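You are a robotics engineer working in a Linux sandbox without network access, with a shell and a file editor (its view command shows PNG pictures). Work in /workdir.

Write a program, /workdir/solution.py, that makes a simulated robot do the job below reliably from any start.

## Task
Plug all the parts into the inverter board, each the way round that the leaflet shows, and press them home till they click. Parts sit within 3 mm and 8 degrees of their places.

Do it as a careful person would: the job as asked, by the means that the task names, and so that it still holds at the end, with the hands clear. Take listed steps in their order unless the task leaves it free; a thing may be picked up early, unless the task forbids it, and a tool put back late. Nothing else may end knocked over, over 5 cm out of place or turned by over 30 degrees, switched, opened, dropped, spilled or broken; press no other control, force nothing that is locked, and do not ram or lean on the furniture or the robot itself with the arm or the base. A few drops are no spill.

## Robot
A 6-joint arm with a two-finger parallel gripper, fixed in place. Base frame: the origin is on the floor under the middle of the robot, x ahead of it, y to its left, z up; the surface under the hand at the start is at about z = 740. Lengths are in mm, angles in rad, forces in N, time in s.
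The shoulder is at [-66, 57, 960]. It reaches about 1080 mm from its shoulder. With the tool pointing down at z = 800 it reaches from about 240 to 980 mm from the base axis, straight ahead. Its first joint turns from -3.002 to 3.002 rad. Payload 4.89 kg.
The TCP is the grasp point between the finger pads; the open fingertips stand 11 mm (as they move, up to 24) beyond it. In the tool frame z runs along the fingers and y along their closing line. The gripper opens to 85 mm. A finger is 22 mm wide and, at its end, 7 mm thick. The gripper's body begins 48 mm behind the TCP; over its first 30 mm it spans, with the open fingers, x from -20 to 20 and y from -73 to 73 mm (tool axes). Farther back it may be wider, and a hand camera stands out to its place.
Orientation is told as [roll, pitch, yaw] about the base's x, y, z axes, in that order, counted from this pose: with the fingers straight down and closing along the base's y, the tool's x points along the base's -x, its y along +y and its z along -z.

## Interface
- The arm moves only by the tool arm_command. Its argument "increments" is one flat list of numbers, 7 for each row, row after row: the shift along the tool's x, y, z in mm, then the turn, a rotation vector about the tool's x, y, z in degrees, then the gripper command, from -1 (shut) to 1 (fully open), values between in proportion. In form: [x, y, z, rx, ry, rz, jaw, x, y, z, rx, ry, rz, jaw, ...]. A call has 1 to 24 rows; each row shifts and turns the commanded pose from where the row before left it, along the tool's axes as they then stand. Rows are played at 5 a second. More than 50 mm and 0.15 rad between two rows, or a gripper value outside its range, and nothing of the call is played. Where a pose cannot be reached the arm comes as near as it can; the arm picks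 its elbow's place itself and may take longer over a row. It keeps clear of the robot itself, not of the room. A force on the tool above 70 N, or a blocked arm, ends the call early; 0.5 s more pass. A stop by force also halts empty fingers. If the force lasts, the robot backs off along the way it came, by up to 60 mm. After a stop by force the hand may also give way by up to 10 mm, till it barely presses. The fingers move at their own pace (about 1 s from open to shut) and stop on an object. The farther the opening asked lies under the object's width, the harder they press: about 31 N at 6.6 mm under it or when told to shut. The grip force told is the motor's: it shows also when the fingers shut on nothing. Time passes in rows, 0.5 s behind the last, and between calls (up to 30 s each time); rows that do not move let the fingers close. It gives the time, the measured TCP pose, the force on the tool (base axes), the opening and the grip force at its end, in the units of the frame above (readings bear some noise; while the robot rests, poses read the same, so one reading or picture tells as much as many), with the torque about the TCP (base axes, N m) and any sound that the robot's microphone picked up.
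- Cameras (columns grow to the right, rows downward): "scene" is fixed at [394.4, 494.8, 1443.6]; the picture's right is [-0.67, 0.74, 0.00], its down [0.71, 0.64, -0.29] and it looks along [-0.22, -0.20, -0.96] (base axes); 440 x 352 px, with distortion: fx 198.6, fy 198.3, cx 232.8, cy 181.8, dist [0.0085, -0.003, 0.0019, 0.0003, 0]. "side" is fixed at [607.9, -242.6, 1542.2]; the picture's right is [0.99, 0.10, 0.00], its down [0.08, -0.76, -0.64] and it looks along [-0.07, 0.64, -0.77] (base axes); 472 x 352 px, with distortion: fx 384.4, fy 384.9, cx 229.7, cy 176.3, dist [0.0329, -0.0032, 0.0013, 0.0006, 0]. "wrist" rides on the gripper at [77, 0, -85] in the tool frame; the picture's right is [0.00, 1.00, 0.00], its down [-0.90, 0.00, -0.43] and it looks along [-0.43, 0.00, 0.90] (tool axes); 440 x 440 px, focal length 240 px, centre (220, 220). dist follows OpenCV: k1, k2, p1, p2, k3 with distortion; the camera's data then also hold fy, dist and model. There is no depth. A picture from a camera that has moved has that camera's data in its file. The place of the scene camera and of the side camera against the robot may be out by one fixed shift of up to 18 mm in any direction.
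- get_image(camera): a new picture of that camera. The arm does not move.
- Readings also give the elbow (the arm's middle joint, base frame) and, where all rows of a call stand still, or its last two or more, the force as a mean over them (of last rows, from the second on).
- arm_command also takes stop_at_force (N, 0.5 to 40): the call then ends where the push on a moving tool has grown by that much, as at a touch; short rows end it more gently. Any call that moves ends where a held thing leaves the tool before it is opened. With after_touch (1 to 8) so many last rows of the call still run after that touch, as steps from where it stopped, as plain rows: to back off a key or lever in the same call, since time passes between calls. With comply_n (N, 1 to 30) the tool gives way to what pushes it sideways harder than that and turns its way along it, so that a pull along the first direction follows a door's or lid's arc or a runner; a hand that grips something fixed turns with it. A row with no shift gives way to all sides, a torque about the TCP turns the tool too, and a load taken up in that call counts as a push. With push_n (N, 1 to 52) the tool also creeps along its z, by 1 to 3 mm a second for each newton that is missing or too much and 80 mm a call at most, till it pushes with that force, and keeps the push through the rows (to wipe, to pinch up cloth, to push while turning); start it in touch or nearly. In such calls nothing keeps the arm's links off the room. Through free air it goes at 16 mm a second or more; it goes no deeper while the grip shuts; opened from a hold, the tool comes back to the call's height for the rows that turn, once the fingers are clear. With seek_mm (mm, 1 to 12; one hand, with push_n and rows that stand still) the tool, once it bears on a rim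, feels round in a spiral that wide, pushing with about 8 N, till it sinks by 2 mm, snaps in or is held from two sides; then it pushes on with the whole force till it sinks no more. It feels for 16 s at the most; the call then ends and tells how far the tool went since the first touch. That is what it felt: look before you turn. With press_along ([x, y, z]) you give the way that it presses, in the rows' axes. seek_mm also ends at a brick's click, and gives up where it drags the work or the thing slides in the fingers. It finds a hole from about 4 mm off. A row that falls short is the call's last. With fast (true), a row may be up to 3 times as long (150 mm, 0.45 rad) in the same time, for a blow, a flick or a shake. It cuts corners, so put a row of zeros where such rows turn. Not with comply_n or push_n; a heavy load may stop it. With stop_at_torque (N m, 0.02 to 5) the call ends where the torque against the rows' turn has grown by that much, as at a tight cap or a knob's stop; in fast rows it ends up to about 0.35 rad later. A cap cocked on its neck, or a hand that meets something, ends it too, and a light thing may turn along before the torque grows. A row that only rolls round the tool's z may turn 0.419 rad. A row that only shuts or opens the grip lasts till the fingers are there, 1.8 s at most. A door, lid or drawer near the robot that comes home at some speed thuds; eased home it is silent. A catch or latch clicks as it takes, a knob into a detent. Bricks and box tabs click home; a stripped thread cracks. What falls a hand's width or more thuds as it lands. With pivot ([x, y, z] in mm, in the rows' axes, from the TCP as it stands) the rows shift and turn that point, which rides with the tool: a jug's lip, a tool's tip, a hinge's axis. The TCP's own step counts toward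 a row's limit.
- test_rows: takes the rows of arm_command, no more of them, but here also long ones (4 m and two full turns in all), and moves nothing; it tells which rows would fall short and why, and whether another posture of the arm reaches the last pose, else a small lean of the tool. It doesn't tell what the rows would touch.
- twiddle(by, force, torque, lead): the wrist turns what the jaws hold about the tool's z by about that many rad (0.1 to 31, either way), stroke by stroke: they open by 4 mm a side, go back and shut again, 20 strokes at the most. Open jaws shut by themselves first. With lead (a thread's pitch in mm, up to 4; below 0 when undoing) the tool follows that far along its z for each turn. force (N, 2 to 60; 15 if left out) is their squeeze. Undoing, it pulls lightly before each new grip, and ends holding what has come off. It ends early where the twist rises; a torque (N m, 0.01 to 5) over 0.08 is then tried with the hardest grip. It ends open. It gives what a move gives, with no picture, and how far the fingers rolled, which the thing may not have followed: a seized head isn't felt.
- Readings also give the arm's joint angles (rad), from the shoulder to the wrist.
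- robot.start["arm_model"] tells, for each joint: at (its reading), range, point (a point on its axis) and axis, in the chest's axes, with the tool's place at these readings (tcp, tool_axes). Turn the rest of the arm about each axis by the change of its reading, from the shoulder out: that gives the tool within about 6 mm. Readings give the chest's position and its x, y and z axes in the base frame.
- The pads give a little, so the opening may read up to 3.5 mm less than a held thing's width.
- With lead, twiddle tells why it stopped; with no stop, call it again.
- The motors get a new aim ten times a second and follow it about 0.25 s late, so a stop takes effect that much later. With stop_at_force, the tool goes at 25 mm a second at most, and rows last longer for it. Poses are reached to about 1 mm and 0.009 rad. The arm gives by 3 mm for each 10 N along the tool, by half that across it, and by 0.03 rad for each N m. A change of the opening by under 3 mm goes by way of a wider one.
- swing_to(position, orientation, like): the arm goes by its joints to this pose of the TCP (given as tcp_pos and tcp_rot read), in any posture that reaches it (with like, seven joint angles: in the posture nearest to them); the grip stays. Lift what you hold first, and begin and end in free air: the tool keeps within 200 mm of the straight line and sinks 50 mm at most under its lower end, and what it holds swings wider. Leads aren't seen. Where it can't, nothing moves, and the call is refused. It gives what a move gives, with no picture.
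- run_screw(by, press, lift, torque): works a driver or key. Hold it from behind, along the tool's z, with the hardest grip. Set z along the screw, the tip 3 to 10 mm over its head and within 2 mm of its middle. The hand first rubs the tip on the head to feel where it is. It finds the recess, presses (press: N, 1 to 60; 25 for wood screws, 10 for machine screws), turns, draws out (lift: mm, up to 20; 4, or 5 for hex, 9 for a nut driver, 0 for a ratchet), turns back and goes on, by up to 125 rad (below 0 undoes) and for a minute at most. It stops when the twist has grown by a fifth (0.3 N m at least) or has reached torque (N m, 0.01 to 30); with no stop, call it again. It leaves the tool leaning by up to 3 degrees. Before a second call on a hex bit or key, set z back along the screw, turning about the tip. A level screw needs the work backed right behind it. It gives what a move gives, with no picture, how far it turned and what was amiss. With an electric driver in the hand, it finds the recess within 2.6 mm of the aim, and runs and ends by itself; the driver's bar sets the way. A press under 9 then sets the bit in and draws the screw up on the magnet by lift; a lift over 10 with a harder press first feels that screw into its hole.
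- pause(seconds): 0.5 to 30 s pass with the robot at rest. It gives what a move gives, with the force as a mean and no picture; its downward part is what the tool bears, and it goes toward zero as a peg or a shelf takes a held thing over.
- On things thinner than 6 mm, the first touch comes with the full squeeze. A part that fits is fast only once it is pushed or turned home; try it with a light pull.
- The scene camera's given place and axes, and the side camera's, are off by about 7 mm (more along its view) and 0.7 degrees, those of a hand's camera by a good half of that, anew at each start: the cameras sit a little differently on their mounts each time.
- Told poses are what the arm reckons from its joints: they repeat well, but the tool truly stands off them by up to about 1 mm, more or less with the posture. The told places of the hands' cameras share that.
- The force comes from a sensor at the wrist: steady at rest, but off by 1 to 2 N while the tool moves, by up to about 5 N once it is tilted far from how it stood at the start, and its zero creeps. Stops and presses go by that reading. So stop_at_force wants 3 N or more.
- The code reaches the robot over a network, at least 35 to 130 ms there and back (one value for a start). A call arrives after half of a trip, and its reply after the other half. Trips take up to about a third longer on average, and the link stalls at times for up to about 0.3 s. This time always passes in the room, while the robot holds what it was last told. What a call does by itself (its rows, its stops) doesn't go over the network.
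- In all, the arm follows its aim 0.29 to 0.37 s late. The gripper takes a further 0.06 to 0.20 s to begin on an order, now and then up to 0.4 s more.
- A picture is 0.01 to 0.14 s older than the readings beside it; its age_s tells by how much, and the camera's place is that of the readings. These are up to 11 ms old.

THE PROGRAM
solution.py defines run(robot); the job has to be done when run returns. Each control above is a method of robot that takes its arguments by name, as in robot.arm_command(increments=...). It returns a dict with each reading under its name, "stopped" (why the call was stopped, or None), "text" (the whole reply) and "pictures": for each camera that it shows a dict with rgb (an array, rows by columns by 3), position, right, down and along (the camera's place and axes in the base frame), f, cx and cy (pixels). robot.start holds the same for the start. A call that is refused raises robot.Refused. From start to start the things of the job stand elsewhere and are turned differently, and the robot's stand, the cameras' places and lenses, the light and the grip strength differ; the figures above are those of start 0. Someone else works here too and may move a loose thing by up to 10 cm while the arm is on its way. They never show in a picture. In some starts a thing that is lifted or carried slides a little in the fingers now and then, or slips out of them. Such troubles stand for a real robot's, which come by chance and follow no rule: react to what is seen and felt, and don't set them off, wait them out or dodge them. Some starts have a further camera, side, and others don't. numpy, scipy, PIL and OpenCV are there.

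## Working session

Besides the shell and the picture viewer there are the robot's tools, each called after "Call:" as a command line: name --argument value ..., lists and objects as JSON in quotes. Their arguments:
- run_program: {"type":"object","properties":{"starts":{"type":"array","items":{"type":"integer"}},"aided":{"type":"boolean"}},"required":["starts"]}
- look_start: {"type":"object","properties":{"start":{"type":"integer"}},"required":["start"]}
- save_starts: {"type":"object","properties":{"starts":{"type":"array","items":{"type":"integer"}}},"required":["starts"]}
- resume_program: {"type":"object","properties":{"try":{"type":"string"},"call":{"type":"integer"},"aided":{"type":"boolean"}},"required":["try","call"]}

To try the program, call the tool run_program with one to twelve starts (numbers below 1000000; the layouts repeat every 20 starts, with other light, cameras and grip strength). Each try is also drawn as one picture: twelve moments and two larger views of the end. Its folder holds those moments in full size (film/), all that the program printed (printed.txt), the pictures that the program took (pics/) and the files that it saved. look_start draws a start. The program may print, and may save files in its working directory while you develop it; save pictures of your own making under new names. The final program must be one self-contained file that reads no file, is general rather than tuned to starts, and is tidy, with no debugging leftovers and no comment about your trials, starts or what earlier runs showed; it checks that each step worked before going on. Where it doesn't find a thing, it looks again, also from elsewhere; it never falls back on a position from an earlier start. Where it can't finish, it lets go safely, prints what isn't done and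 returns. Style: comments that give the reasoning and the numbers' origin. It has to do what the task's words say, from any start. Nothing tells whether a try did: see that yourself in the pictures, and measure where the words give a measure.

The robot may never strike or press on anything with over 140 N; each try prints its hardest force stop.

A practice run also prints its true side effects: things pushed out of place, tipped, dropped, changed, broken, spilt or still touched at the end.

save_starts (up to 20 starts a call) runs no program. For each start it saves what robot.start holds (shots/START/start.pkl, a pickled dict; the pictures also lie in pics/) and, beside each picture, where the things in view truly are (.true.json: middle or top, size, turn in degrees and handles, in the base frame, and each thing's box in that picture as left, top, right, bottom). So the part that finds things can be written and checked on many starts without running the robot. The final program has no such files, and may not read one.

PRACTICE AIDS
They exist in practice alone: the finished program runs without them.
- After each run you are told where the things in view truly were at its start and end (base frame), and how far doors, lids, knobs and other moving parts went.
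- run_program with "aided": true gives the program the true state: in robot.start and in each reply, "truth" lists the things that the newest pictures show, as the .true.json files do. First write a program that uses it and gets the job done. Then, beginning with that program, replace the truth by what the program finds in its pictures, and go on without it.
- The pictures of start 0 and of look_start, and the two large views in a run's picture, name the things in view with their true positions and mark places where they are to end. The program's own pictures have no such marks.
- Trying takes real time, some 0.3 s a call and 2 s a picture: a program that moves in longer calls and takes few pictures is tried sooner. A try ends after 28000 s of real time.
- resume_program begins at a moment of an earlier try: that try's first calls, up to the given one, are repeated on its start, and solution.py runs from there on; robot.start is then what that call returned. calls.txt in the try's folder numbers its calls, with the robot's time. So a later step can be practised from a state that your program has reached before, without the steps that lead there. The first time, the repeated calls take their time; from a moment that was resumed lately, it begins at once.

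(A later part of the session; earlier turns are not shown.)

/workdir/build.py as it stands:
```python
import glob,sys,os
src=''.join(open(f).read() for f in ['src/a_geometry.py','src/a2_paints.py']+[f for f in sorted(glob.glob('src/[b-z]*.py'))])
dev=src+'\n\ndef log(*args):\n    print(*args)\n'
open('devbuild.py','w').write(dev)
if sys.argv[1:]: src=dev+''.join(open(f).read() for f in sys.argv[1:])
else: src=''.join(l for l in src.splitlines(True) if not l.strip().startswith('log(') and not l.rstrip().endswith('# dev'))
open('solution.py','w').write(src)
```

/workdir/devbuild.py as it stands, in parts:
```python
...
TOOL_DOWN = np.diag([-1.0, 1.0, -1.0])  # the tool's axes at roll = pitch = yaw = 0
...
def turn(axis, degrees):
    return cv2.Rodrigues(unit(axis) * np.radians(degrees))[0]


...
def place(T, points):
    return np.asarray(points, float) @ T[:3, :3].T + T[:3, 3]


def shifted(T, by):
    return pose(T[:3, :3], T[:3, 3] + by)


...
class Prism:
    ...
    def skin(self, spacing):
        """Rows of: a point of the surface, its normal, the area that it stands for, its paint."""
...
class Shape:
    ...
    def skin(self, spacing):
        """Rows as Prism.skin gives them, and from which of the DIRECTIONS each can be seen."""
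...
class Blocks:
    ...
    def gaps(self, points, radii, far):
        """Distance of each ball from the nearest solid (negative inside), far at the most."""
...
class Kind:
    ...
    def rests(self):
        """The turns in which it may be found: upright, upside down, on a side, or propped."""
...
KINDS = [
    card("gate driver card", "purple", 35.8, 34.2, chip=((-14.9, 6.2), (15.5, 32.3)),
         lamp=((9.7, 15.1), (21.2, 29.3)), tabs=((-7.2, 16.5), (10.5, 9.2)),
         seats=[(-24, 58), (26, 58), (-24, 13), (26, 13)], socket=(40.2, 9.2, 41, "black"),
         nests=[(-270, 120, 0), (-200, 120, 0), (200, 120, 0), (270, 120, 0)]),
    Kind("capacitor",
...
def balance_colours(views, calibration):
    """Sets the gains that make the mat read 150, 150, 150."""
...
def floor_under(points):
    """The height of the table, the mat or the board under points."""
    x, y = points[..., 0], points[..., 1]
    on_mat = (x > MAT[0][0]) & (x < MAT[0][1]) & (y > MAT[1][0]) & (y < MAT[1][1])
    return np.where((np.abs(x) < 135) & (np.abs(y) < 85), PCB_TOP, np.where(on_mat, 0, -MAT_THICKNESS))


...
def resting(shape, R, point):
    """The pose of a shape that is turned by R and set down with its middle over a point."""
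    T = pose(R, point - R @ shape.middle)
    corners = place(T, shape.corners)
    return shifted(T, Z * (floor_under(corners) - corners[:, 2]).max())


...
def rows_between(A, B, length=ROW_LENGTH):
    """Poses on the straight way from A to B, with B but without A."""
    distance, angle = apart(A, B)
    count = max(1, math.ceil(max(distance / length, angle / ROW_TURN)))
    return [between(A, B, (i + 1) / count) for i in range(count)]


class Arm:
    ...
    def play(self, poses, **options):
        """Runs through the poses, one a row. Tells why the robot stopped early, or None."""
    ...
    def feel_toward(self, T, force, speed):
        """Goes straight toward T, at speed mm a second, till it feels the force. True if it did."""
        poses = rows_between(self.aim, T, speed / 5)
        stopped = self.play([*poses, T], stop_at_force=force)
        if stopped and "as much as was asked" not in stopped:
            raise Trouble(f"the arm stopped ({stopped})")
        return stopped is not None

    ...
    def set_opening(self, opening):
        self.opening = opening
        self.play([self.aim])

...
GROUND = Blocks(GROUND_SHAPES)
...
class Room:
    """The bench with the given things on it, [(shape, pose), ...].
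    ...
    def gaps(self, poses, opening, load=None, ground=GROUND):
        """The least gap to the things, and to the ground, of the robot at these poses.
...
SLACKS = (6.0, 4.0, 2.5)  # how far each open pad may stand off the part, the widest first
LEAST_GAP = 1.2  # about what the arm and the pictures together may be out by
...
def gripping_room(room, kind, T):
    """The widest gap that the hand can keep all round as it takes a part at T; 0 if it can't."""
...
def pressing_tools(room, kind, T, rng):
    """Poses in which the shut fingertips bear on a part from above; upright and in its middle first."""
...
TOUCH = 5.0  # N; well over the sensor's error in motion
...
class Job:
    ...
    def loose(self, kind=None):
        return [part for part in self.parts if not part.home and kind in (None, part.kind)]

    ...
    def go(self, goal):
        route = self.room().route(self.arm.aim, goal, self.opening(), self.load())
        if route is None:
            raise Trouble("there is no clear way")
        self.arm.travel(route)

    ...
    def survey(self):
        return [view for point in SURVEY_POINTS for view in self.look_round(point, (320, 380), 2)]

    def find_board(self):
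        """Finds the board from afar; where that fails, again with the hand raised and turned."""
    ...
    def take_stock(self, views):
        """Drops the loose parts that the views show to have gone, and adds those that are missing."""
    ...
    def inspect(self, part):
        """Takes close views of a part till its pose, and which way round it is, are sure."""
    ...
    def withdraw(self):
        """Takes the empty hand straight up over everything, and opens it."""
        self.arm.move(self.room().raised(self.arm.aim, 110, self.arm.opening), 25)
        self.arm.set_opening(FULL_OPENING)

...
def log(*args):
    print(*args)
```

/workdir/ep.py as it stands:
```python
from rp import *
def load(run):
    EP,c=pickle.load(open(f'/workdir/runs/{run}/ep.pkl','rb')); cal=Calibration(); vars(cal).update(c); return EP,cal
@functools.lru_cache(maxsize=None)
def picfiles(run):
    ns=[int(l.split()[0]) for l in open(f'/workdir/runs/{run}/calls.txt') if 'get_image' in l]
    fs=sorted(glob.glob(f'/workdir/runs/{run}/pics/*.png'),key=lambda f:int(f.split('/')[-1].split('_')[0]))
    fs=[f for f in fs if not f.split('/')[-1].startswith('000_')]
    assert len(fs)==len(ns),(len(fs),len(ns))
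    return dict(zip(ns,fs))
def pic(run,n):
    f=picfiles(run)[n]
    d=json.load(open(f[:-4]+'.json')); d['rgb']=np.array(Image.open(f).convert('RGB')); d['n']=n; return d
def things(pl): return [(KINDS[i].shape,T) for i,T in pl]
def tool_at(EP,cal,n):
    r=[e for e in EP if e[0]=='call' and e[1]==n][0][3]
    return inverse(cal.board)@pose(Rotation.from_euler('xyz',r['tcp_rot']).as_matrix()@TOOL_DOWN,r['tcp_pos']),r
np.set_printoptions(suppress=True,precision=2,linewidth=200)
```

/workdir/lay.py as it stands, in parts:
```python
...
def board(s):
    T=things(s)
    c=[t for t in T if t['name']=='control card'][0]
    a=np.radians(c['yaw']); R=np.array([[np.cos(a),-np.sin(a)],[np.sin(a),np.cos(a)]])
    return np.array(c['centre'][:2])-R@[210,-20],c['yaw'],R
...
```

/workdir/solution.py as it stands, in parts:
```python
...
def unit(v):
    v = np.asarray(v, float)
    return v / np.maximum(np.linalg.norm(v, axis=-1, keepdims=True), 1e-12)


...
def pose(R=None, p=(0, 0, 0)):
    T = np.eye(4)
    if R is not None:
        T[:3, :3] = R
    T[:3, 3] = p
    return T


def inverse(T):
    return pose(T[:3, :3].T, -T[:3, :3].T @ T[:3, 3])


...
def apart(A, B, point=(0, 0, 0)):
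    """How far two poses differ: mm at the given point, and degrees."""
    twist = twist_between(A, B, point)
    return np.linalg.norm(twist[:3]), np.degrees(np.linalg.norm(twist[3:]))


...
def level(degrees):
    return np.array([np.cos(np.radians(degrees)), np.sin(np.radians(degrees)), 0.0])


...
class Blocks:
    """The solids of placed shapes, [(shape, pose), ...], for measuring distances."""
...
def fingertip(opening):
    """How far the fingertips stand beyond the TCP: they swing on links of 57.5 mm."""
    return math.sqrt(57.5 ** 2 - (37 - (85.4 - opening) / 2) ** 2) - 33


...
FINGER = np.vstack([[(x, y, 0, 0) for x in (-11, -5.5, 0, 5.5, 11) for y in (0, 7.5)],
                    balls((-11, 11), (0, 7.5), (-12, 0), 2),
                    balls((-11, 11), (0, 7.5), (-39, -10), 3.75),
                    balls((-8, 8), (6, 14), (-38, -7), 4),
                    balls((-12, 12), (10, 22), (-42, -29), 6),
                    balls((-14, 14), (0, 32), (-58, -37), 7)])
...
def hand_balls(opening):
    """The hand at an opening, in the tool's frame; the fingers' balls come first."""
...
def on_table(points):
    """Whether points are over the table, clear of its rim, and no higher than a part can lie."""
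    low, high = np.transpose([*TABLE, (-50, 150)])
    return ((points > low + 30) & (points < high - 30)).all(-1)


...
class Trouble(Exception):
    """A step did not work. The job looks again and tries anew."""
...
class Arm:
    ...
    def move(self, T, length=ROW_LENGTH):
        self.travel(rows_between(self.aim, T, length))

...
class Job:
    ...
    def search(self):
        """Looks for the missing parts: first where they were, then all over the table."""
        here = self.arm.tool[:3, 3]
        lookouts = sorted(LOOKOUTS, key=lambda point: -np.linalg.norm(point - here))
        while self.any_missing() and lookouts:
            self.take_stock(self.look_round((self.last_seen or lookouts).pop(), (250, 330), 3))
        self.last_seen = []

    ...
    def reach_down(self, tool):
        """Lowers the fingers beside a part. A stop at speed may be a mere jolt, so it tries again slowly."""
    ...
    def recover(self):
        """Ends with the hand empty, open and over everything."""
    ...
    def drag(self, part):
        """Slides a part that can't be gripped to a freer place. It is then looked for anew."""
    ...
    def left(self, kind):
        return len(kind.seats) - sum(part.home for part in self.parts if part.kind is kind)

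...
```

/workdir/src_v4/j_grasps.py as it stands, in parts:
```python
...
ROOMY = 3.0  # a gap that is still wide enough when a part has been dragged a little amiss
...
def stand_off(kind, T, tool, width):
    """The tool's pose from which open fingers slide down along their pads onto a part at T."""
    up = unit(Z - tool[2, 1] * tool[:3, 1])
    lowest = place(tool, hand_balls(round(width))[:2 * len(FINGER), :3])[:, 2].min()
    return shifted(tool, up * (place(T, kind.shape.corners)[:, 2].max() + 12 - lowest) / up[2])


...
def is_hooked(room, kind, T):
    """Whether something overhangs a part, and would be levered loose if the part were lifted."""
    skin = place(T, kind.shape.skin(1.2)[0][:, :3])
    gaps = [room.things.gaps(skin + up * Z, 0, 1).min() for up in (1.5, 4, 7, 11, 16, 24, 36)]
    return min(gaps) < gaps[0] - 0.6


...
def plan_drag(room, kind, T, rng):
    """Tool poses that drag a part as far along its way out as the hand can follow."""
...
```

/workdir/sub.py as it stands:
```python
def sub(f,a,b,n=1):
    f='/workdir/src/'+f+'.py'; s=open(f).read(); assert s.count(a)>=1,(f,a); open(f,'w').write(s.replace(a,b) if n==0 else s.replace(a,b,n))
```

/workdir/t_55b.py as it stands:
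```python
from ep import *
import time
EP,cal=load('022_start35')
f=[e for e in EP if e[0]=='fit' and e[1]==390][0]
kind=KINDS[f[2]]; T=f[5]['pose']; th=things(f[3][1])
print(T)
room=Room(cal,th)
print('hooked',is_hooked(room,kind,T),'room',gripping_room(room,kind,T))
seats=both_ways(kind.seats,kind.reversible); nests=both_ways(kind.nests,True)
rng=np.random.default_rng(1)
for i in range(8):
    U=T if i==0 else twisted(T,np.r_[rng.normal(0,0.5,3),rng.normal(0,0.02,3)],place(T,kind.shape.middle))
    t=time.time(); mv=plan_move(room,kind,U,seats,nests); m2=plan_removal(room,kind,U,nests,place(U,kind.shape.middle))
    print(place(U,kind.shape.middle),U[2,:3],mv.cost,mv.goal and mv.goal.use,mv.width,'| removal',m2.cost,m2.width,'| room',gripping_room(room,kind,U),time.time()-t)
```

```bash
cd /workdir && export OMP_NUM_THREADS=1 && python3 - <<'E'
from sub import sub
sub('j_grasps','''def gap_cost(gaps):
''','''def ground_room(gaps):
    """What gaps to the ground are worth. It is flat, so on a thin part the fingertips may graze it."""
    return np.select([gaps >= LEAST_GAP, gaps > -1], [SLACKS[0], LEAST_GAP + 0.1], 0)


def gap_cost(gaps):
''')
sub('j_grasps','''        shut = np.where(gaps(GROUND, 0, LEAST_GAP) < LEAST_GAP, 0, SLACKS[0])
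''','''        shut = ground_room(gaps(GROUND, 0))
''')
sub('j_grasps','''                opened = np.min([shut, gaps(self.room.things, slack), gaps(self.own, slack, slack)], axis=0)
                opened[gaps(GROUND, slack, LEAST_GAP) < LEAST_GAP] = 0
''','''                opened = np.min([shut, gaps(self.room.things, slack), gaps(self.own, slack, slack),
                                 ground_room(gaps(GROUND, slack))], axis=0)
''')
sub('j_grasps','''            gaps.append(things if ground > LEAST_GAP - 0.1 else ground)
''','''            gaps.append(min(things, ground_room(ground + 0.1)))
''')
E
python3 build.py; timeout 300 python3 t_55b.py
cat > t_mat.py <<'E'
from ep import *
import time,sys
rng=np.random.default_rng(int(sys.argv[1])); t0=time.time()
cals=[load(r)[1] for r in ('022_start35','022_start33','022_start36') if glob.glob('runs/'+r+'/ep.pkl')]
out=[]; n=0
while time.time()-t0<float(sys.argv[2]):
    i=rng.integers(len(KINDS)); kind=KINDS[i]; cal=cals[rng.integers(len(cals))]
    th=[(k.shape,s) for k in KINDS[:i] for s in k.seats]
    room=Room(cal,th)
    R=kind.rests[rng.integers(1,len(kind.rests))]
    T=resting(kind.shape,turn(Z,rng.uniform(0,360))@R,np.array([rng.uniform(-360,360),rng.uniform(-130,150),0]))
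    if floor_under(place(T,kind.shape.corners)).max()>1: continue
    g=room.things.gaps(place(T,kind.shape.skin(1.2)[0][:,:3]),0,20).min()
    if not 0.2<g<12: continue
    if np.ptp(kind.shape.corners@R[2])>1.25*min(np.ptp(kind.shape.corners@r[2]) for r in kind.rests)+6 and rng.random()<0.7: continue
    n+=1; r=gripping_room(room,kind,T)
    if r==0:
        print(kind.name,place(T,kind.shape.middle).round(),R[2].round(2),'gap %.1f'%g,flush=True); out.append((i,T,cals.index(cal)))
print(len(out),'of',n); pickle.dump(out,open(f'mat{sys.argv[1]}.pkl','wb'))
E
(python3 t_mat.py 1 100 > /tmp/m1.txt &  python3 t_mat.py 2 100 > /tmp/m2.txt; wait); cat /tmp/m1.txt /tmp/m2.txt
```

```text
[[  0.03  -0.02  -1.   -21.24]
 [  1.    -0.02   0.03 112.71]
 [ -0.02  -1.     0.02   4.12]
 [  0.     0.     0.     1.  ]]
hooked False room 6.0
[-26.43 112.88   4.23] [-0.02 -1.    0.02] 21.39859758889549 floor 33.6 | removal 10.708577217376472 33.6 | room 6.0 3.226400852203369
[-26.26 113.29   4.4 ] [-0.05 -1.    0.04] 24.33410334944785 floor 33.6 | removal 13.626456609633458 33.6 | room 4.611914725480389 4.721215724945068
[-26.7  113.17   4.42] [-0.02 -1.    0.02] 21.399535169400522 floor 33.6 | removal 10.710452378386528 33.6 | room 6.0 3.3825273513793945
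[-26.8  112.79   3.99] [-0.01 -1.    0.02] 25.015978385382418 floor 33.6 | removal 14.328875936887995 33.6 | room 3.6651652421233294 3.8546605110168457
[-26.82 112.75   4.24] [-0.03 -1.    0.05] 25.015741782119164 floor 33.6 | removal 14.328639333624741 33.6 | room 1.3 4.485448598861694
[-27.79 111.93   4.15] [-0.03 -1.    0.03] 24.490186201868468 floor 33.6 | removal 13.789156092066698 33.6 | room 3.688878246689349 5.337478399276733
[-25.37 112.32   4.05] [ 0.02 -1.    0.04] 25.023297879915702 floor 33.6 | removal 14.336195431421283 33.6 | room 1.3 4.6225762367248535
[-26.69 112.05   4.32] [-0.02 -1.   -0.  ] 21.39836206510781 floor 33.6 | removal 10.70810616980111 33.6 | room 6.0 3.4331552982330322
gate driver card [208.  13.   5.] [0. 1. 0.] gap 1.3
control card [ 124. -126.    5.] [0. 1. 0.] gap 9.0
gate driver card [-61. 109.   5.] [0. 1. 0.] gap 0.3
control card [  76. -120.    5.] [0. 1. 0.] gap 2.2
4 of 808
ring choke [157.  35.  24.] [ 0.  0. -1.] gap 3.6
control card [ 125. -126.    5.] [0. 1. 0.] gap 6.2
gate driver card [-158.  105.    5.] [0. 1. 0.] gap 1.9
orange terminal block [105. -96.  10.] [1. 0. 0.] gap 0.8
control card [-203.   78.    5.] [0. 1. 0.] gap 0.6
5 of 801
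```

```bash
cd /workdir && export OMP_NUM_THREADS=1 && cat > dragmat.py <<'E'

def _work(self):
    views = self.find_board() + self.survey()
    balance_colours(views, self.calibration)
    self.take_stock(views)
    kind=[k for k in KINDS if k.name=='fuse'][0]
    part=min(self.loose(kind),key=lambda p:np.linalg.norm(p.middle-(-26,120,4)))
    self.inspect(part); self.inspect(part)
    for press,length,yaw in ((3,12,0),(3,12,90),(7,12,0),(7,-12,90),(3,-12,0)):
        arm=self.arm
        tool=next(pressing_tools(self.room(part),kind,part.pose,self.rng))
        tool[:3,:3]=turn(Z,yaw)@TOOL_DOWN
        way=[tool,shifted(tool,length*Y)]
        log('DRAG',press,length,yaw,part.middle,tool[:3,3],tool[:3,1])
        arm.set_opening(0)
        self.go(shifted(way[0], 15 * Z))
        touched = arm.feel_toward(shifted(way[0], -7 * Z), TOUCH - 1, 8)
        height = arm.tool[2, 3] - way[0][2, 3]
        log('  on top', touched, height,arm.force)
        if touched:
            arm.play([shifted(arm.aim, -press * Z)]*3); log('  pressing',arm.force)
            rows=[shifted(T, (height - press) * Z) for T in rows_between(*way,2)]
            for r in rows:
                arm.play([r]); log('  dragged', arm.why[:80], (arm.tool - way[0])[:3, 3], arm.force)
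        self.withdraw()
        old=part.middle
        self.inspect(part); log('MOVED',part.middle-old)
Job.work=_work
E
python3 build.py rec.py dragmat.py
```

```text
(no output)
```

Call:
run_program --starts '[35]' --aided true

```text
start 35: the program ran to its end; ended at 290 s after 142 calls; force stops 0; side effects: none; picture: runs/031_start35/film.png
truly, at the start (base frame, mm): gate driver card middle [519.0, 590.0, 771.0], turned -45.0 degrees; gate driver card middle [470.0, 640.0, 771.0], turned -45.0 degrees; gate driver card middle [802.0, 308.0, 771.0], turned -45.0 degrees; gate driver card middle [852.0, 258.0, 771.0], turned -45.0 degrees; round capacitor middle [772.0, 458.0, 771.0], turned 163.0 degrees; round capacitor middle [620.0, 620.0, 771.0], turned 94.0 degrees; round capacitor middle [320.0, 695.0, 763.0], turned 44.0 degrees; ring choke middle [652.0, 196.0, 757.0], turned -179.0 degrees; current sensor middle [903.0, 125.0, 753.0], turned 97.0 degrees; control card middle [714.0, 205.0, 774.0], turned -45.0 degrees; black relay middle [895.0, 335.0, 765.0], turned 166.0 degrees; yellow fuse middle [641.0, 466.0, 752.0], turned -137.0 degrees; yellow fuse middle [590.0, 542.0, 752.0], turned 79.0 degrees; orange terminal block middle [343.0, 481.0, 763.0], turned 8.0 degrees; green terminal block middle [852.0, 368.0, 763.0], turned -23.0 degrees
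truly, at the end (base frame, mm): gate driver card middle [520.0, 590.0, 771.0], turned -45.0 degrees; gate driver card middle [470.0, 640.0, 771.0], turned -45.0 degrees; gate driver card middle [802.0, 308.0, 771.0], turned -45.0 degrees; gate driver card middle [852.0, 258.0, 771.0], turned -45.0 degrees; round capacitor middle [772.0, 458.0, 771.0], turned 163.0 degrees; round capacitor middle [620.0, 620.0, 771.0], turned 94.0 degrees; round capacitor middle [320.0, 695.0, 763.0], turned 44.0 degrees; ring choke middle [652.0, 196.0, 757.0], turned -179.0 degrees; current sensor middle [903.0, 125.0, 752.0], turned 98.0 degrees; control card middle [714.0, 205.0, 774.0], turned -45.0 degrees; black relay middle [895.0, 335.0, 765.0], turned 166.0 degrees; yellow fuse middle [641.0, 466.0, 752.0], turned -137.0 degrees; yellow fuse middle [590.0, 542.0, 752.0], turned 79.0 degrees; orange terminal block middle [343.0, 481.0, 763.0], turned 8.0 degrees; green terminal block middle [852.0, 368.0, 763.0], turned -23.0 degrees; inverter main board middle [580.0, 368.0, 770.0], turned -45.0 degrees
0 troubles; Not plugged in: 4 x gate driver card, 3 x capacitor, 1 x current sensor, 1 x ring choke, 1 x control card, 1 x relay, 2 x fuse, 1 x green terminal block, 1 x orange terminal block
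```

```bash
cd /workdir && python3 build.py && grep -v "fit \|found" runs/031_start35/log.txt | cut -c1-200
```

```text
board 0.7859994676603673 [580 368 747] [-0.65 0.37 -5.5 0.30 0.12 0.10]
rough 0.8330519199371338
      #34 truth-inspected [0.85 -0.06 -0.13] tilt 87/87
      #41 truth-inspected [0.76 -0.27 -0.48] tilt 87/88
DRAG 3 12 0 [-26.6 113 4.5] [-30.7 113 33.7] [0.00 1.00 0.00]
  on top True 0.9138597158970185 [0.42 0.42 0.60]
  pressing [-2.05 -2.05 6.7]
  dragged None [0.50 1.71 0.81] [-1.90 -2.62 6.8]
  dragged None [0.64 3.4 0.61] [-0.84 -3.7 7.2]
  dragged None [0.35 5.4 0.81] [-0.49 -4.7 7.7]
  dragged None [0.57 7.9 0.81] [-1.27 -4.2 7.5]
  dragged None [0.42 8.6 0.81] [-1.12 -4.7 8.1]
  dragged None [0.71 11.3 0.81] [-1.34 -4.7 9.2]
      #61 truth-inspected [0.72 -0.22 -0.22] tilt 87/88
MOVED [0.04 -0.06 -0.26]
DRAG 3 12 90 [-26.6 113 4.3] [-30.7 113 33.4] [-1.00 0.00 0.00]
  on top True -0.10374141066873221 [-0.14 0.14 0.60]
  pressing [-0.28 -2.12 6.5]
  dragged None [0.67 0.98 -0.40] [0.50 -3.9 6.8]
  dragged None [0.24 2.96 -0.20] [0.78 -4.6 7.7]
  dragged None [0.38 4.9 -0.20] [0.85 -4.7 7.9]
  dragged None [0.45 7.0 -0.40] [1.00 -4.5 7.5]
  dragged None [0.38 8.9 -0.50] [0.86 -4.8 8.1]
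  dragged None [0.17 11.0 -0.40] [1.35 -4.9 8.3]
  denied
      #82 truth-inspected [0.59 -0.49 -0.34] tilt 87/87
MOVED [0.13 0.28 0.12]
DRAG 7 12 0 [-26.4 113 4.4] [-30.5 113 33.6] [0.00 1.00 0.00]
  on top True 0.9838697319879373 [0.50 0.49 0.70]
  pressing [-0.41 -4.1 14.1]
  dragged None [0.04 0.52 0.78] [0.01 -6.9 15.0]
  dragged None [0.19 1.80 0.68] [-1.33 -9.0 15.8]
  dragged None [0.40 4.0 0.78] [0.01 -8.8 15.8]
  dragged None [0.26 5.4 0.88] [0.30 -9.8 16.1]
  dragged None [0.26 7.5 0.59] [-0.98 -9.6 16.1]
  dragged None [0.26 9.9 0.79] [-1.75 -9.4 16.4]
  denied
      #104 truth-inspected [-0.02 -0.03 -0.11] tilt 87/88
MOVED [-0.09 0.25 -0.23]
DRAG 7 -12 90 [-26.5 113 4.2] [-30.6 113 33.4] [-1.00 0.00 0.00]
  on top True -0.07862951492908365 [0.28 0.14 1.40]
  pressing [-0.34 -4.3 14.5]
  dragged None [0.20 -0.22 -0.38] [1.42 3.4 14.0]
  dragged None [-0.01 -0.72 -0.38] [1.14 7.8 13.3]
  dragged None [0.20 -2.91 -0.28] [0.57 7.6 12.6]
  dragged None [0.28 -4.7 -0.28] [0.36 7.4 12.6]
  dragged None [0.42 -6.7 -0.38] [0.36 7.4 12.7]
  dragged None [0.35 -8.8 -0.28] [0.15 7.4 12.6]
      #123 truth-inspected [0.41 -0.54 -0.52] tilt 87/88
MOVED [0.27 -0.19 0.41]
DRAG 3 -12 0 [-26.3 113 4.6] [-30.4 113 33.6] [0.00 1.00 0.00]
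  on top True 1.1473968155871361 [0.50 -0.07 1.40]
  pressing [-0.49 -1.77 6.6]
  dragged None [-0.35 -1.01 0.85] [-0.70 3.4 6.5]
  dragged None [-0.28 -3.2 0.75] [-0.91 4.0 6.7]
  dragged None [-0.13 -4.8 0.75] [-1.20 3.7 6.5]
  dragged None [-0.06 -7.2 0.85] [-0.56 3.4 6.0]
  dragged None [0.22 -9.1 1.05] [-0.35 3.2 5.6]
  dragged None [0.43 -11.0 0.84] [-0.63 3.6 5.5]
      #142 truth-inspected [0.49 -0.32 -0.23] tilt 87/87
MOVED [-0.08 -0.22 -0.29]
Not plugged in: 4 x gate driver card, 3 x capacitor, 1 x current sensor, 1 x ring choke, 1 x control card, 1 x relay, 2 x fuse, 1 x green terminal block, 1 x orange terminal block
```

```bash
cd /workdir && export OMP_NUM_THREADS=1 && cat >> src/j_grasps.py <<'E'


def pushing_tools(room, kind, T, rng):
    """Poses in which the shut fingertips stand low beside a part, each with the way that they push."""
    own, fingers = Blocks([(kind.shape, T)]), hand_balls(0)[:2 * len(FINGER)]
    for oddness in np.linspace(0.2, 1, 600):
        degrees, (lean, aside, height) = rng.uniform(0, 360), oddness * rng.uniform((0, -14, 0), (35, 14, 8))
        axes = turn(level(rng.uniform(0, 360)), lean) @ turn(Z, degrees + 90 * rng.integers(4)) @ TOOL_DOWN
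        tip = place(T, kind.shape.blocks[0, :3]) - 55 * level(degrees) + aside * level(degrees + 90)
        tool = pose(axes, tip - fingertip(0) * axes[:, 2])
        tool[2, 3] += floor_under(tip) + 2 + height - place(tool, fingers[:, :3])[:, 2].min()
        for _ in range(8):
            gap = own.gaps(place(tool, fingers[:, :3]), fingers[:, 3], 20).min()
            tool = shifted(tool, (gap - 2) * level(degrees))
        poses = [shifted(tool, up * Z) for up in (0, 8, 15, 30, 60)]
        to_own = min(own.gaps(place(there, fingers[:, :3]), fingers[:, 3], 20).min() for there in poses)
        if gap < 2.1 and min(to_own, *room.gaps(poses, 0)) > LEAST_GAP:
            yield tool, level(degrees)


def plan_push(room, kind, T, rng):
    """Tool poses that push a part straight to where it can be gripped, or else as far as there is room."""
    skin = place(T, kind.shape.skin(1.2)[0][:, :3]) + 2 * Z
    least, ways = min(room.things.gaps(skin, 0, 1).min(), 0) - 0.7, []
    for tool, along in itertools.islice(pushing_tools(room, kind, T, rng), 30):
        def is_free(shift):
            return (room.things.gaps(skin + shift, 0, 1).min() > least and on_table(skin + shift).all() and
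                    min(room.gaps([shifted(tool, shift)], 0)) > LEAST_GAP)

        shifts = [0 * Z, *itertools.takewhile(is_free, np.outer(np.arange(4, 45, 4), along))]
        found = min(gripping_room(room, kind, shifted(T, shifts[-1] - 2 * along)), ROOMY) if shifts[1:] else 0
        ways.append((found, len(shifts), [shifted(tool, shift) for shift in shifts]))
    return max(ways, key=lambda way: way[:2], default=[[]])[-1]
E
python3 - <<'E'
from sub import sub
sub('k_job','''        self.dragged_from = []  # where parts lay that could not be lifted''','''        self.slid_from = []  # where parts lay that could not be lifted''')
sub('k_job','''        # One that is hooked is dragged out first. Where that has failed twice, lifting is all that is left.
        tries = sum(np.linalg.norm(middle - part.middle) < 10 for middle in self.dragged_from)
        if tries < 2 and is_hooked(self.room(part), part.kind, start):
            return self.drag(part)
''','''        # One that is hooked is slid out first. Where that has failed twice, lifting is all that is left.
        tries = sum(np.linalg.norm(middle - part.middle) < 10 for middle in self.slid_from)
        if tries < 2 and is_hooked(self.room(part), part.kind, start):
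            return self.slide(part)
''')
sub('k_job','''    def drag(self, part):
        """Slides a part that can't be gripped to a freer place. It is then looked for anew."""
        arm = self.arm
        self.dragged_from.append(part.middle)
        way = plan_drag(self.room(part), part.kind, part.pose, self.rng)
        if len(way) < 2:
            raise Trouble(f"the fingers can't get at the {part.kind.name}")
        log('  drag', way[0][:3, 3], (way[-1] - way[0])[:3, 3], apart(way[0], way[-1])[1], way[0][:3, 2])
        arm.set_opening(0)
        self.go(shifted(way[0], 15 * Z))
''','''    def drag(self, part, way):
        """Presses on a part's top with the shut fingertips, and takes it along."""
        arm = self.arm
        self.go(shifted(way[0], 15 * Z))
''')
sub('k_job','''        # The arm gives, so 3 mm lower it presses with about 6 N. The pads hold better than the floor.
''','''        # The arm gives, so 3 mm lower it presses with about 6 N.
''')
sub('k_job','''        log('  dragged', arm.stopped, (arm.tool - way[0])[:3, 3], arm.force)
        part.pose = arm.tool @ inverse(way[0]) @ part.pose
''','''
    def push(self, part, way):
        """Lowers the shut fingertips beside a part, and pushes it before them."""
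        self.go(stand_off(part.kind, part.pose, way[0], 0))
        self.reach_down(way[0])
        self.arm.feel_toward(way[-1], 2 * TOUCH, 20)

    def slide(self, part):
        """Slides a part that can't be gripped to a freer place. It is then looked for anew."""
        arm = self.arm
        self.slid_from.append(part.middle)
        # The pads hold a part better than the smooth board does, but not better than the mat.
        plan, shift = (plan_drag, self.drag) if floor_under(part.middle) > 0 else (plan_push, self.push)
        way = plan(self.room(part), part.kind, part.pose, self.rng)
        if len(way) < 2:
            raise Trouble(f"the fingers can't get at the {part.kind.name}")
        log('  drag', shift.__name__, way[0][:3, 3], (way[-1] - way[0])[:3, 3], apart(way[0], way[-1])[1], way[0][:3, 2])
        arm.set_opening(0)
        shift(part, way)
        log('  dragged', arm.stopped, (arm.tool - way[0])[:3, 3], arm.force)
        part.pose = arm.tool @ inverse(way[0]) @ part.pose
''')
sub('k_job','''if move.goal else self.drag(culprit)''','''if move.goal else self.slide(culprit)''')
E
python3 build.py; awk 'length>110' solution.py; grep -n "drag" solution.py stress2.py
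cat > t_push.py <<'E'
from ep import *
import time
cals=[load(r)[1] for r in ('022_start35','022_start33','022_start36') if glob.glob('runs/'+r+'/ep.pkl')]
rng=np.random.default_rng(0)
for i,T,c in pickle.load(open('mat1.pkl','rb'))+pickle.load(open('mat2.pkl','rb')):
    kind=KINDS[i]; room=Room(cals[c],[(k.shape,s) for k in KINDS[:i] for s in k.seats]); t=time.time()
    w=plan_push(room,kind,T,rng)
    if len(w)<2: print(kind.name,'none',time.time()-t); continue
    d=(w[-1]-w[0])[:3,3]
    print(kind.name,place(T,kind.shape.middle).round(),d.round(),w[0][:3,2].round(2),gripping_room(room,kind,shifted(T,d-2*unit(d))),'%.1f s'%(time.time()-t))
E
timeout 500 python3 t_push.py
```

```text
solution.py:9:   there in one move is first stood in a nest, laid down anew or dragged free.
solution.py:1631:ROOMY = 3.0  # a gap that is still wide enough when a part has been dragged a little amiss
solution.py:1937:def plan_drag(room, kind, T, rng):
solution.py:1938:    """Tool poses that drag a part as far along its way out as the hand can follow."""
solution.py:2458:    def drag(self, part, way):
solution.py:2482:        plan, shift = (plan_drag, self.drag) if floor_under(part.middle) > 0 else (plan_push, self.push)
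gate driver card [208.  13.   5.] [-43. -11.   0.] [-0.03  0.03 -1.  ] 6.0 4.9 s
control card [ 124. -126.    5.] [-33. -29.   0.] [ 0.04  0.   -1.  ] 5.30793165088955 3.7 s
gate driver card [-61. 109.   5.] [-43.   9.   0.] [-0.01 -0.04 -1.  ] 2.5 2.7 s
control card [  76. -120.    5.] [-38. -22.   0.] [ 0.03 -0.   -1.  ] 5.769594442863379 3.3 s
ring choke [157.  35.  24.] [ 33. -29.   0.] [ 0.03  0.08 -1.  ] 6.0 6.3 s
control card [ 125. -126.    5.] [-41. -16.   0.] [ 0.04 -0.04 -1.  ] 5.999999999999979 2.8 s
gate driver card [-158.  105.    5.] [-34. -28.   0.] [ 0.04 -0.05 -1.  ] 5.119596827240116 5.7 s
orange terminal block [105. -96.  10.] [44. -1.  0.] [ 0.1   0.33 -0.94] 3.5376963778353456 9.5 s
control card [-203.   78.    5.] [-44.  -1.   0.] [ 0.04 -0.08 -1.  ] 3.999999999999993 5.5 s
```

```bash
cd /workdir && export OMP_NUM_THREADS=1 && python3 - <<'E'
from sub import sub
sub('k_job','''        self.go(stand_off(part.kind, part.pose, way[0], 0))
        self.reach_down(way[0])
        self.arm.feel_toward(way[-1], 2 * TOUCH, 20)
''','''        arm = self.arm
        self.go(stand_off(part.kind, part.pose, way[0], 0))
        self.reach_down(way[0])
        arm.feel_toward(way[-1], 2 * TOUCH, 20)
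        # It backs off a little, or the rising fingers would tip the part.
        arm.move(shifted(arm.aim, 3 * unit((way[0] - way[-1])[:3, 3])))
''')
sub('a_geometry','laid down anew or dragged free','laid down anew or slid free')
sub('j_grasps','when a part has been dragged a little amiss','when a part has been slid a little amiss')
E
cat > dragmat.py <<'E'

def _work(self):
    views = self.find_board() + self.survey()
    balance_colours(views, self.calibration)
    self.take_stock(views)
    for name in ('fuse','current sensor','ring choke','orange terminal block'):
        kind=[k for k in KINDS if k.name==name][0]
        part=min(self.loose(kind),key=lambda p:np.linalg.norm(p.middle-(-26,120,4)))
        try:
            self.inspect(part); old=part.middle; R=part.pose
            self.slide(part); self.search()
            part=min(self.loose(kind),key=lambda p:np.linalg.norm(p.middle-old))
            self.inspect(part); log('MOVED',name,old,part.middle-old,apart(R,part.pose)[1])
            if name=='fuse':
                pass
        except Trouble as t:
            log('TROUBLE',t); self.recover()
Job.work=_work
E
python3 build.py rec.py dragmat.py; sed -n 1,24p solution.py
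```

```text
"""Plugs the loose parts into the inverter board.

The program knows the kit as shapes, and finds all places in pictures:

1. It finds the board from afar, then calibrates the wrist camera on the board's edges.
2. It surveys the table and fits each kind's shape wherever its colour shows.
3. Kind by kind, in the leaflet's order, it takes close views of a part to tell which way round
   it lies, and chooses a hold that suits both that place and the socket. A part that can't go
   there in one move is first stood in a nest, laid down anew or slid free.
4. Over the socket it looks how the part sits in the hand, lines it up, feels for the holes and
   pushes till it hears the click.
5. Last it looks over the whole board.

A step that fails raises Trouble: the hand is emptied safely, and the program looks again.
"""

import functools
import itertools
import math

import cv2
import numpy as np
from scipy.spatial import ConvexHull, KDTree
from scipy.spatial.transform import Rotation
```

Call:
run_program --starts '[35,33]' --aided true

```text
start 35: the program ran to its end; ended at 383 s after 155 calls; force stops 0; side effects: none; picture: runs/032_start35/film.png
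truly, at the start (base frame, mm): gate driver card middle [519.0, 590.0, 771.0], turned -45.0 degrees; gate driver card middle [470.0, 640.0, 771.0], turned -45.0 degrees; gate driver card middle [802.0, 308.0, 771.0], turned -45.0 degrees; gate driver card middle [852.0, 258.0, 771.0], turned -45.0 degrees; round capacitor middle [772.0, 458.0, 771.0], turned 163.0 degrees; round capacitor middle [620.0, 620.0, 771.0], turned 94.0 degrees; round capacitor middle [320.0, 695.0, 763.0], turned 44.0 degrees; ring choke middle [652.0, 196.0, 757.0], turned -179.0 degrees; current sensor middle [903.0, 125.0, 753.0], turned 97.0 degrees; control card middle [714.0, 205.0, 774.0], turned -45.0 degrees; black relay middle [895.0, 335.0, 765.0], turned 166.0 degrees; yellow fuse middle [641.0, 466.0, 752.0], turned -137.0 degrees; yellow fuse middle [590.0, 542.0, 752.0], turned 79.0 degrees; orange terminal block middle [343.0, 481.0, 763.0], turned 8.0 degrees; green terminal block middle [852.0, 368.0, 763.0], turned -23.0 degrees
truly, at the end (base frame, mm): gate driver card middle [519.0, 590.0, 771.0], turned -45.0 degrees; gate driver card middle [470.0, 640.0, 771.0], turned -45.0 degrees; gate driver card middle [802.0, 308.0, 771.0], turned -45.0 degrees; gate driver card middle [852.0, 258.0, 771.0], turned -45.0 degrees; round capacitor middle [772.0, 458.0, 771.0], turned 163.0 degrees; round capacitor middle [620.0, 620.0, 771.0], turned 94.0 degrees; round capacitor middle [320.0, 695.0, 763.0], turned 44.0 degrees; ring choke middle [635.0, 158.0, 757.0], turned -170.0 degrees; current sensor middle [898.0, 86.0, 747.0], turned 85.0 degrees; control card middle [714.0, 205.0, 774.0], turned -45.0 degrees; black relay middle [895.0, 335.0, 765.0], turned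 166.0 degrees; yellow fuse middle [675.0, 447.0, 752.0], turned -121.0 degrees; yellow fuse middle [590.0, 542.0, 752.0], turned 79.0 degrees; orange terminal block middle [325.0, 432.0, 750.0], turned 142.0 degrees; green terminal block middle [852.0, 368.0, 763.0], turned -23.0 degrees; inverter main board middle [580.0, 368.0, 770.0], turned -45.0 degrees
0 troubles; Not plugged in: 4 x gate driver card, 3 x capacitor, 1 x current sensor, 1 x ring choke, 1 x control card, 1 x relay, 2 x fuse, 1 x green terminal block, 1 x orange terminal block

start 33: the program ran to its end; ended at 360 s after 136 calls; force stops 1, the hardest at 70 N; side effects: none; picture: runs/032_start33/film.png
truly, at the start (base frame, mm): gate driver card middle [520.0, 520.0, 771.0], turned -45.0 degrees; gate driver card middle [470.0, 569.0, 771.0], turned -45.0 degrees; gate driver card middle [802.0, 237.0, 771.0], turned -45.0 degrees; gate driver card middle [852.0, 187.0, 771.0], turned -45.0 degrees; round capacitor middle [649.0, 453.0, 771.0], turned 31.0 degrees; round capacitor middle [726.0, 436.0, 771.0], turned -77.0 degrees; round capacitor middle [288.0, 436.0, 771.0], turned -146.0 degrees; ring choke middle [857.0, 324.0, 757.0], turned 155.0 degrees; current sensor middle [696.0, 93.0, 755.0], turned 171.0 degrees; control card middle [714.0, 134.0, 774.0], turned -45.0 degrees; black relay middle [661.0, 518.0, 765.0], turned -61.0 degrees; yellow fuse middle [590.0, 482.0, 752.0], turned 178.0 degrees; yellow fuse middle [266.0, 598.0, 744.0], turned 105.0 degrees; orange terminal block middle [406.0, 416.0, 763.0], turned -105.0 degrees; green terminal block middle [759.0, 302.0, 763.0], turned 164.0 degrees; inverter main board middle [580.0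, 297.0, 770.0], turned -45.0 degrees
truly, at the end (base frame, mm): gate driver card middle [520.0, 520.0, 771.0], turned -45.0 degrees; gate driver card middle [470.0, 569.0, 771.0], turned -45.0 degrees; gate driver card middle [802.0, 237.0, 771.0], turned -45.0 degrees; gate driver card middle [852.0, 187.0, 771.0], turned -45.0 degrees; round capacitor middle [649.0, 453.0, 771.0], turned 31.0 degrees; round capacitor middle [726.0, 436.0, 771.0], turned -77.0 degrees; round capacitor middle [288.0, 436.0, 771.0], turned -146.0 degrees; ring choke middle [843.0, 362.0, 757.0], turned 145.0 degrees; current sensor middle [729.0, 77.0, 755.0], turned 151.0 degrees; control card middle [714.0, 134.0, 774.0], turned -45.0 degrees; black relay middle [661.0, 518.0, 765.0], turned -61.0 degrees; yellow fuse middle [579.0, 497.0, 752.0], turned -148.0 degrees; yellow fuse middle [266.0, 598.0, 744.0], turned 105.0 degrees; orange terminal block middle [440.0, 389.0, 756.0], turned -125.0 degrees; green terminal block middle [759.0, 302.0, 763.0], turned 164.0 degrees; inverter main board middle [580.0, 297.0, 770.0], turned -45.0 degrees
0 troubles; Not plugged in: 4 x gate driver card, 3 x capacitor, 1 x current sensor, 1 x ring choke, 1 x control card, 1 x relay, 2 x fuse, 1 x green terminal block, 1 x orange terminal block
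```

```bash
cd /workdir && python3 build.py && grep -v "fit \|found" runs/032_start3*/log.txt | cut -d: -f2- | cut -c1-200
```

```text
board 0.8263925039042166 [580 297 747] [0.81 1.22 3.2 -0.01 0.30 0.10]
rough 0.8425432443618774
      #33 truth-inspected [-0.28 -0.75 0.11] tilt 87/87
  drag push [-95.7 133 28.4] [-42.8 10.2 0.00] 0.0 [0.07 -0.03 -1.00]
  at part False [-0.42 0.34 -0.20]
TROUBLE the arm stopped (stopped in row 13: the force on the tool passed its limit at 70 N (the readings are from after the stop); the commanded pose is now the measured one)
      #58 truth-inspected [0.40 -0.13 0.10] tilt 90/90
  drag push [192 -68.7 27.6] [42.0 13.2 0.00] 0.0 [0.00 -0.03 -1.00]
  at part False [0.34 0.41 -0.20]
  dragged False [40.0 12.5 -0.69] [0.42 0.00 -0.30]
      #80 truth-inspected [0.19 0.01 0.11] tilt 90/89
MOVED current sensor [226 -62.1 7.0] [34.9 11.9 0.00] 19.791542955506124
      #86 truth-inspected [-0.54 0.77 -0.28] tilt 93/93
  drag push [216 201 28.1] [-41.3 15.1 0.00] 0.0 [0.01 0.08 -1.00]
  at part False [0.10 0.04 -0.66]
  dragged False [-38.4 13.8 -1.57] [-0.28 -0.14 -0.40]
      #109 truth-inspected [-0.37 0.58 0.80] tilt 98/98
MOVED ring choke [177 214 9.3] [-36.9 17.1 -1.10] 177.64643723195806
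      #116 truth-inspected [-0.01 -0.37 0.35] tilt 0/0
  drag push [-235 -41.3 29.0] [43.5 6.7 0.00] 0.0 [0.09 -0.07 -0.99]
  at part False [-0.31 -0.36 -0.22]
  dragged False [40.8 5.6 -0.91] [-0.14 -0.42 -0.00]
      #136 truth-inspected [0.15 0.09 -0.52] tilt 90/90
MOVED orange terminal block [-207 -38.6 14.6] [43.0 4.5 -6.1] 92.01242907368996
Not plugged in: 4 x gate driver card, 3 x capacitor, 1 x current sensor, 1 x ring choke, 1 x control card, 1 x relay, 2 x fuse, 1 x green terminal block, 1 x orange terminal block
board 0.7881130063965884 [580 368 747] [-0.60 0.38 -5.4 0.30 0.12 0.08]
rough 0.8330519199371338
      #34 truth-inspected [0.84 -0.07 -0.25] tilt 87/87
  drag push [-60.0 104 28.4] [42.7 10.5 0.00] 0.0 [0.07 0.02 -1.00]
  at part False [0.00 -0.31 0.43]
  dragged False [40.1 9.9 -0.29] [0.00 0.42 0.70]
      #54 truth-inspected [0.70 -0.41 -0.21] tilt 87/87
MOVED fuse [-26.7 113 4.3] [37.6 10.9 -0.06] 16.27057032594272
      #74 truth-inspected [0.65 0.04 0.40] tilt 99/97
  drag push [380 79.9 27.5] [28.0 -33.9 0.00] 0.0 [0.05 0.06 -1.00]
  at part False [-0.24 -0.14 0.05]
  dragged False [26.3 -32.0 1.23] [0.35 -0.35 0.30]
      #101 truth-inspected [-0.24 -0.16 -0.40] tilt 90/89
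MOVED current sensor [400 56.6 4.3] [24.9 -30.9 -5.2] 20.20185405731
      #108 truth-inspected [-0.01 0.28 -0.52] tilt 93/93
  drag push [159 -34.9 29.1] [15.7 -41.1 0.00] 0.0 [-0.12 0.02 -0.99]
  at part False [0.22 0.31 -0.27]
  dragged False [14.6 -38.8 -0.69] [0.28 -0.85 0.20]
      #128 truth-inspected [-0.53 -0.05 -0.29] tilt 93/94
MOVED ring choke [173 -70.8 9.4] [15.4 -38.6 -0.25] 8.942192428082693
      #135 truth-inspected [0.71 0.04 0.19] tilt 0/1
  drag push [-265 -61.8 27.4] [27.8 -34.1 0.00] 0.0 [-0.07 0.05 -1.00]
  at part False [-0.16 0.23 -0.14]
  dragged False [25.6 -31.7 0.04] [0.21 -0.07 0.10]
      #155 truth-inspected [0.12 0.06 -0.23] tilt 90/90
MOVED orange terminal block [-248 -87.5 15.0] [22.5 -47.4 -12.6] 128.64635641025953
Not plugged in: 4 x gate driver card, 3 x capacitor, 1 x current sensor, 1 x ring choke, 1 x control card, 1 x relay, 2 x fuse, 1 x green terminal block, 1 x orange terminal block
```

```bash
cd /workdir && export OMP_NUM_THREADS=1 && cat > t_33.py <<'E'
from ep import *
run='032_start33'
EP,cal=load(run)
for e in EP:
    if 33<=e[1]<=46 and e[0]=='call':
        T,r=tool_at(EP,cal,e[1]); print(e[1],len(e[2]['increments'])//7,e[2].get('stop_at_force'),T[:3,3],T[:3,1],T[:3,2],np.array(r['ft_force'])@cal.board[:3,:3],r['torque'],r['gripper_width'],r['t'],r['stopped'],r.get('heard'))
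f=[e for e in EP if e[0]=='fit' and e[1]==33][0]; print(f[5]['pose'])
E
python3 t_33.py; ls runs/032_start33/film
```

```text
34 1 None [-133.72   81.93   95.08] [ 0.25  0.97 -0.06] [ 0.01 -0.06 -1.  ] [-0.07 -0.07 -0.3 ] [0.02, -0.03, 0.03] 0.0 103.5 None None
35 19 None [-97.23 133.98  45.79] [-0.97  0.23 -0.08] [ 0.07 -0.03 -1.  ] [-0.21 -0.35  0.1 ] [0.02, -0.07, 0.02] 0.0 108.2 None None
36 5 5.0 [-96.09 133.13  28.19] [-0.97  0.23 -0.08] [ 0.07 -0.03 -1.  ] [ 0.14 -0.28  0.2 ] [0.06, -0.02, 0.02] 0.0 110.0 None None
37 13 10.0 [-133.5   142.1    32.37] [-0.97  0.23 -0.08] [ 0.07 -0.03 -1.  ] [-0.14 -0.99  3.3 ] [0.02, 0.01, 0.02] 0.0 113.1 stopped in row 13: the force on the tool passed its limit at 70 N (the readings are from after the stop); the commanded pose is now the measured one None
38 7 None [-133.47  142.03  133.77] [-0.97  0.23 -0.08] [ 0.07 -0.03 -1.  ] [-0.07  0.07 -0.  ] [0.0, -0.02, 0.01] 0.0 115.2 None None
39 1 None [-133.47  142.03  133.67] [-0.97  0.23 -0.08] [ 0.07 -0.03 -1.  ] [-0.28 -0.14 -0.2 ] [0.0, -0.06, 0.01] 85.1 117.2 None None
40 10 None [144.69 -24.13  89.49] [-0.99 -0.09 -0.12] [ 0.11  0.08 -0.99] [-0.49 -0.21 -0.1 ] [-0.03, -0.08, 0.01] 85.1 120.0 None None
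42 7 None [282.65 -34.21  96.34] [-0.92 -0.34  0.21] [-0.33  0.32 -0.89] [-0.07  0.21 -0.6 ] [-0.03, 0.02, 0.01] 85.1 122.7 None None
44 24 None [240.09 -45.39  98.52] [ 0.93  0.27 -0.24] [-0.11 -0.42 -0.9 ] [0.78 0.5  0.1 ] [0.08, 0.09, -0.02] 85.1 129.0 None None
45 6 None [232.94 -47.16  99.52] [ 0.99 -0.15  0.06] [-0.03 -0.51 -0.86] [0.71 0.28 0.1 ] [0.09, 0.07, -0.01] 85.1 130.9 None None
[[   0.73   -0.03   -0.69 -119.82]
 [   0.69    0.04    0.73  134.76]
 [   0.     -1.      0.04    3.6 ]
 [   0.      0.      0.      1.  ]]
00_0s.png
01_25s.png
02_39s.png
03_90s.png
04_117s.png
05_138s.png
06_173s.png
07_193s.png
08_239s.png
09_286s.png
10_322s.png
11_360s.png
```

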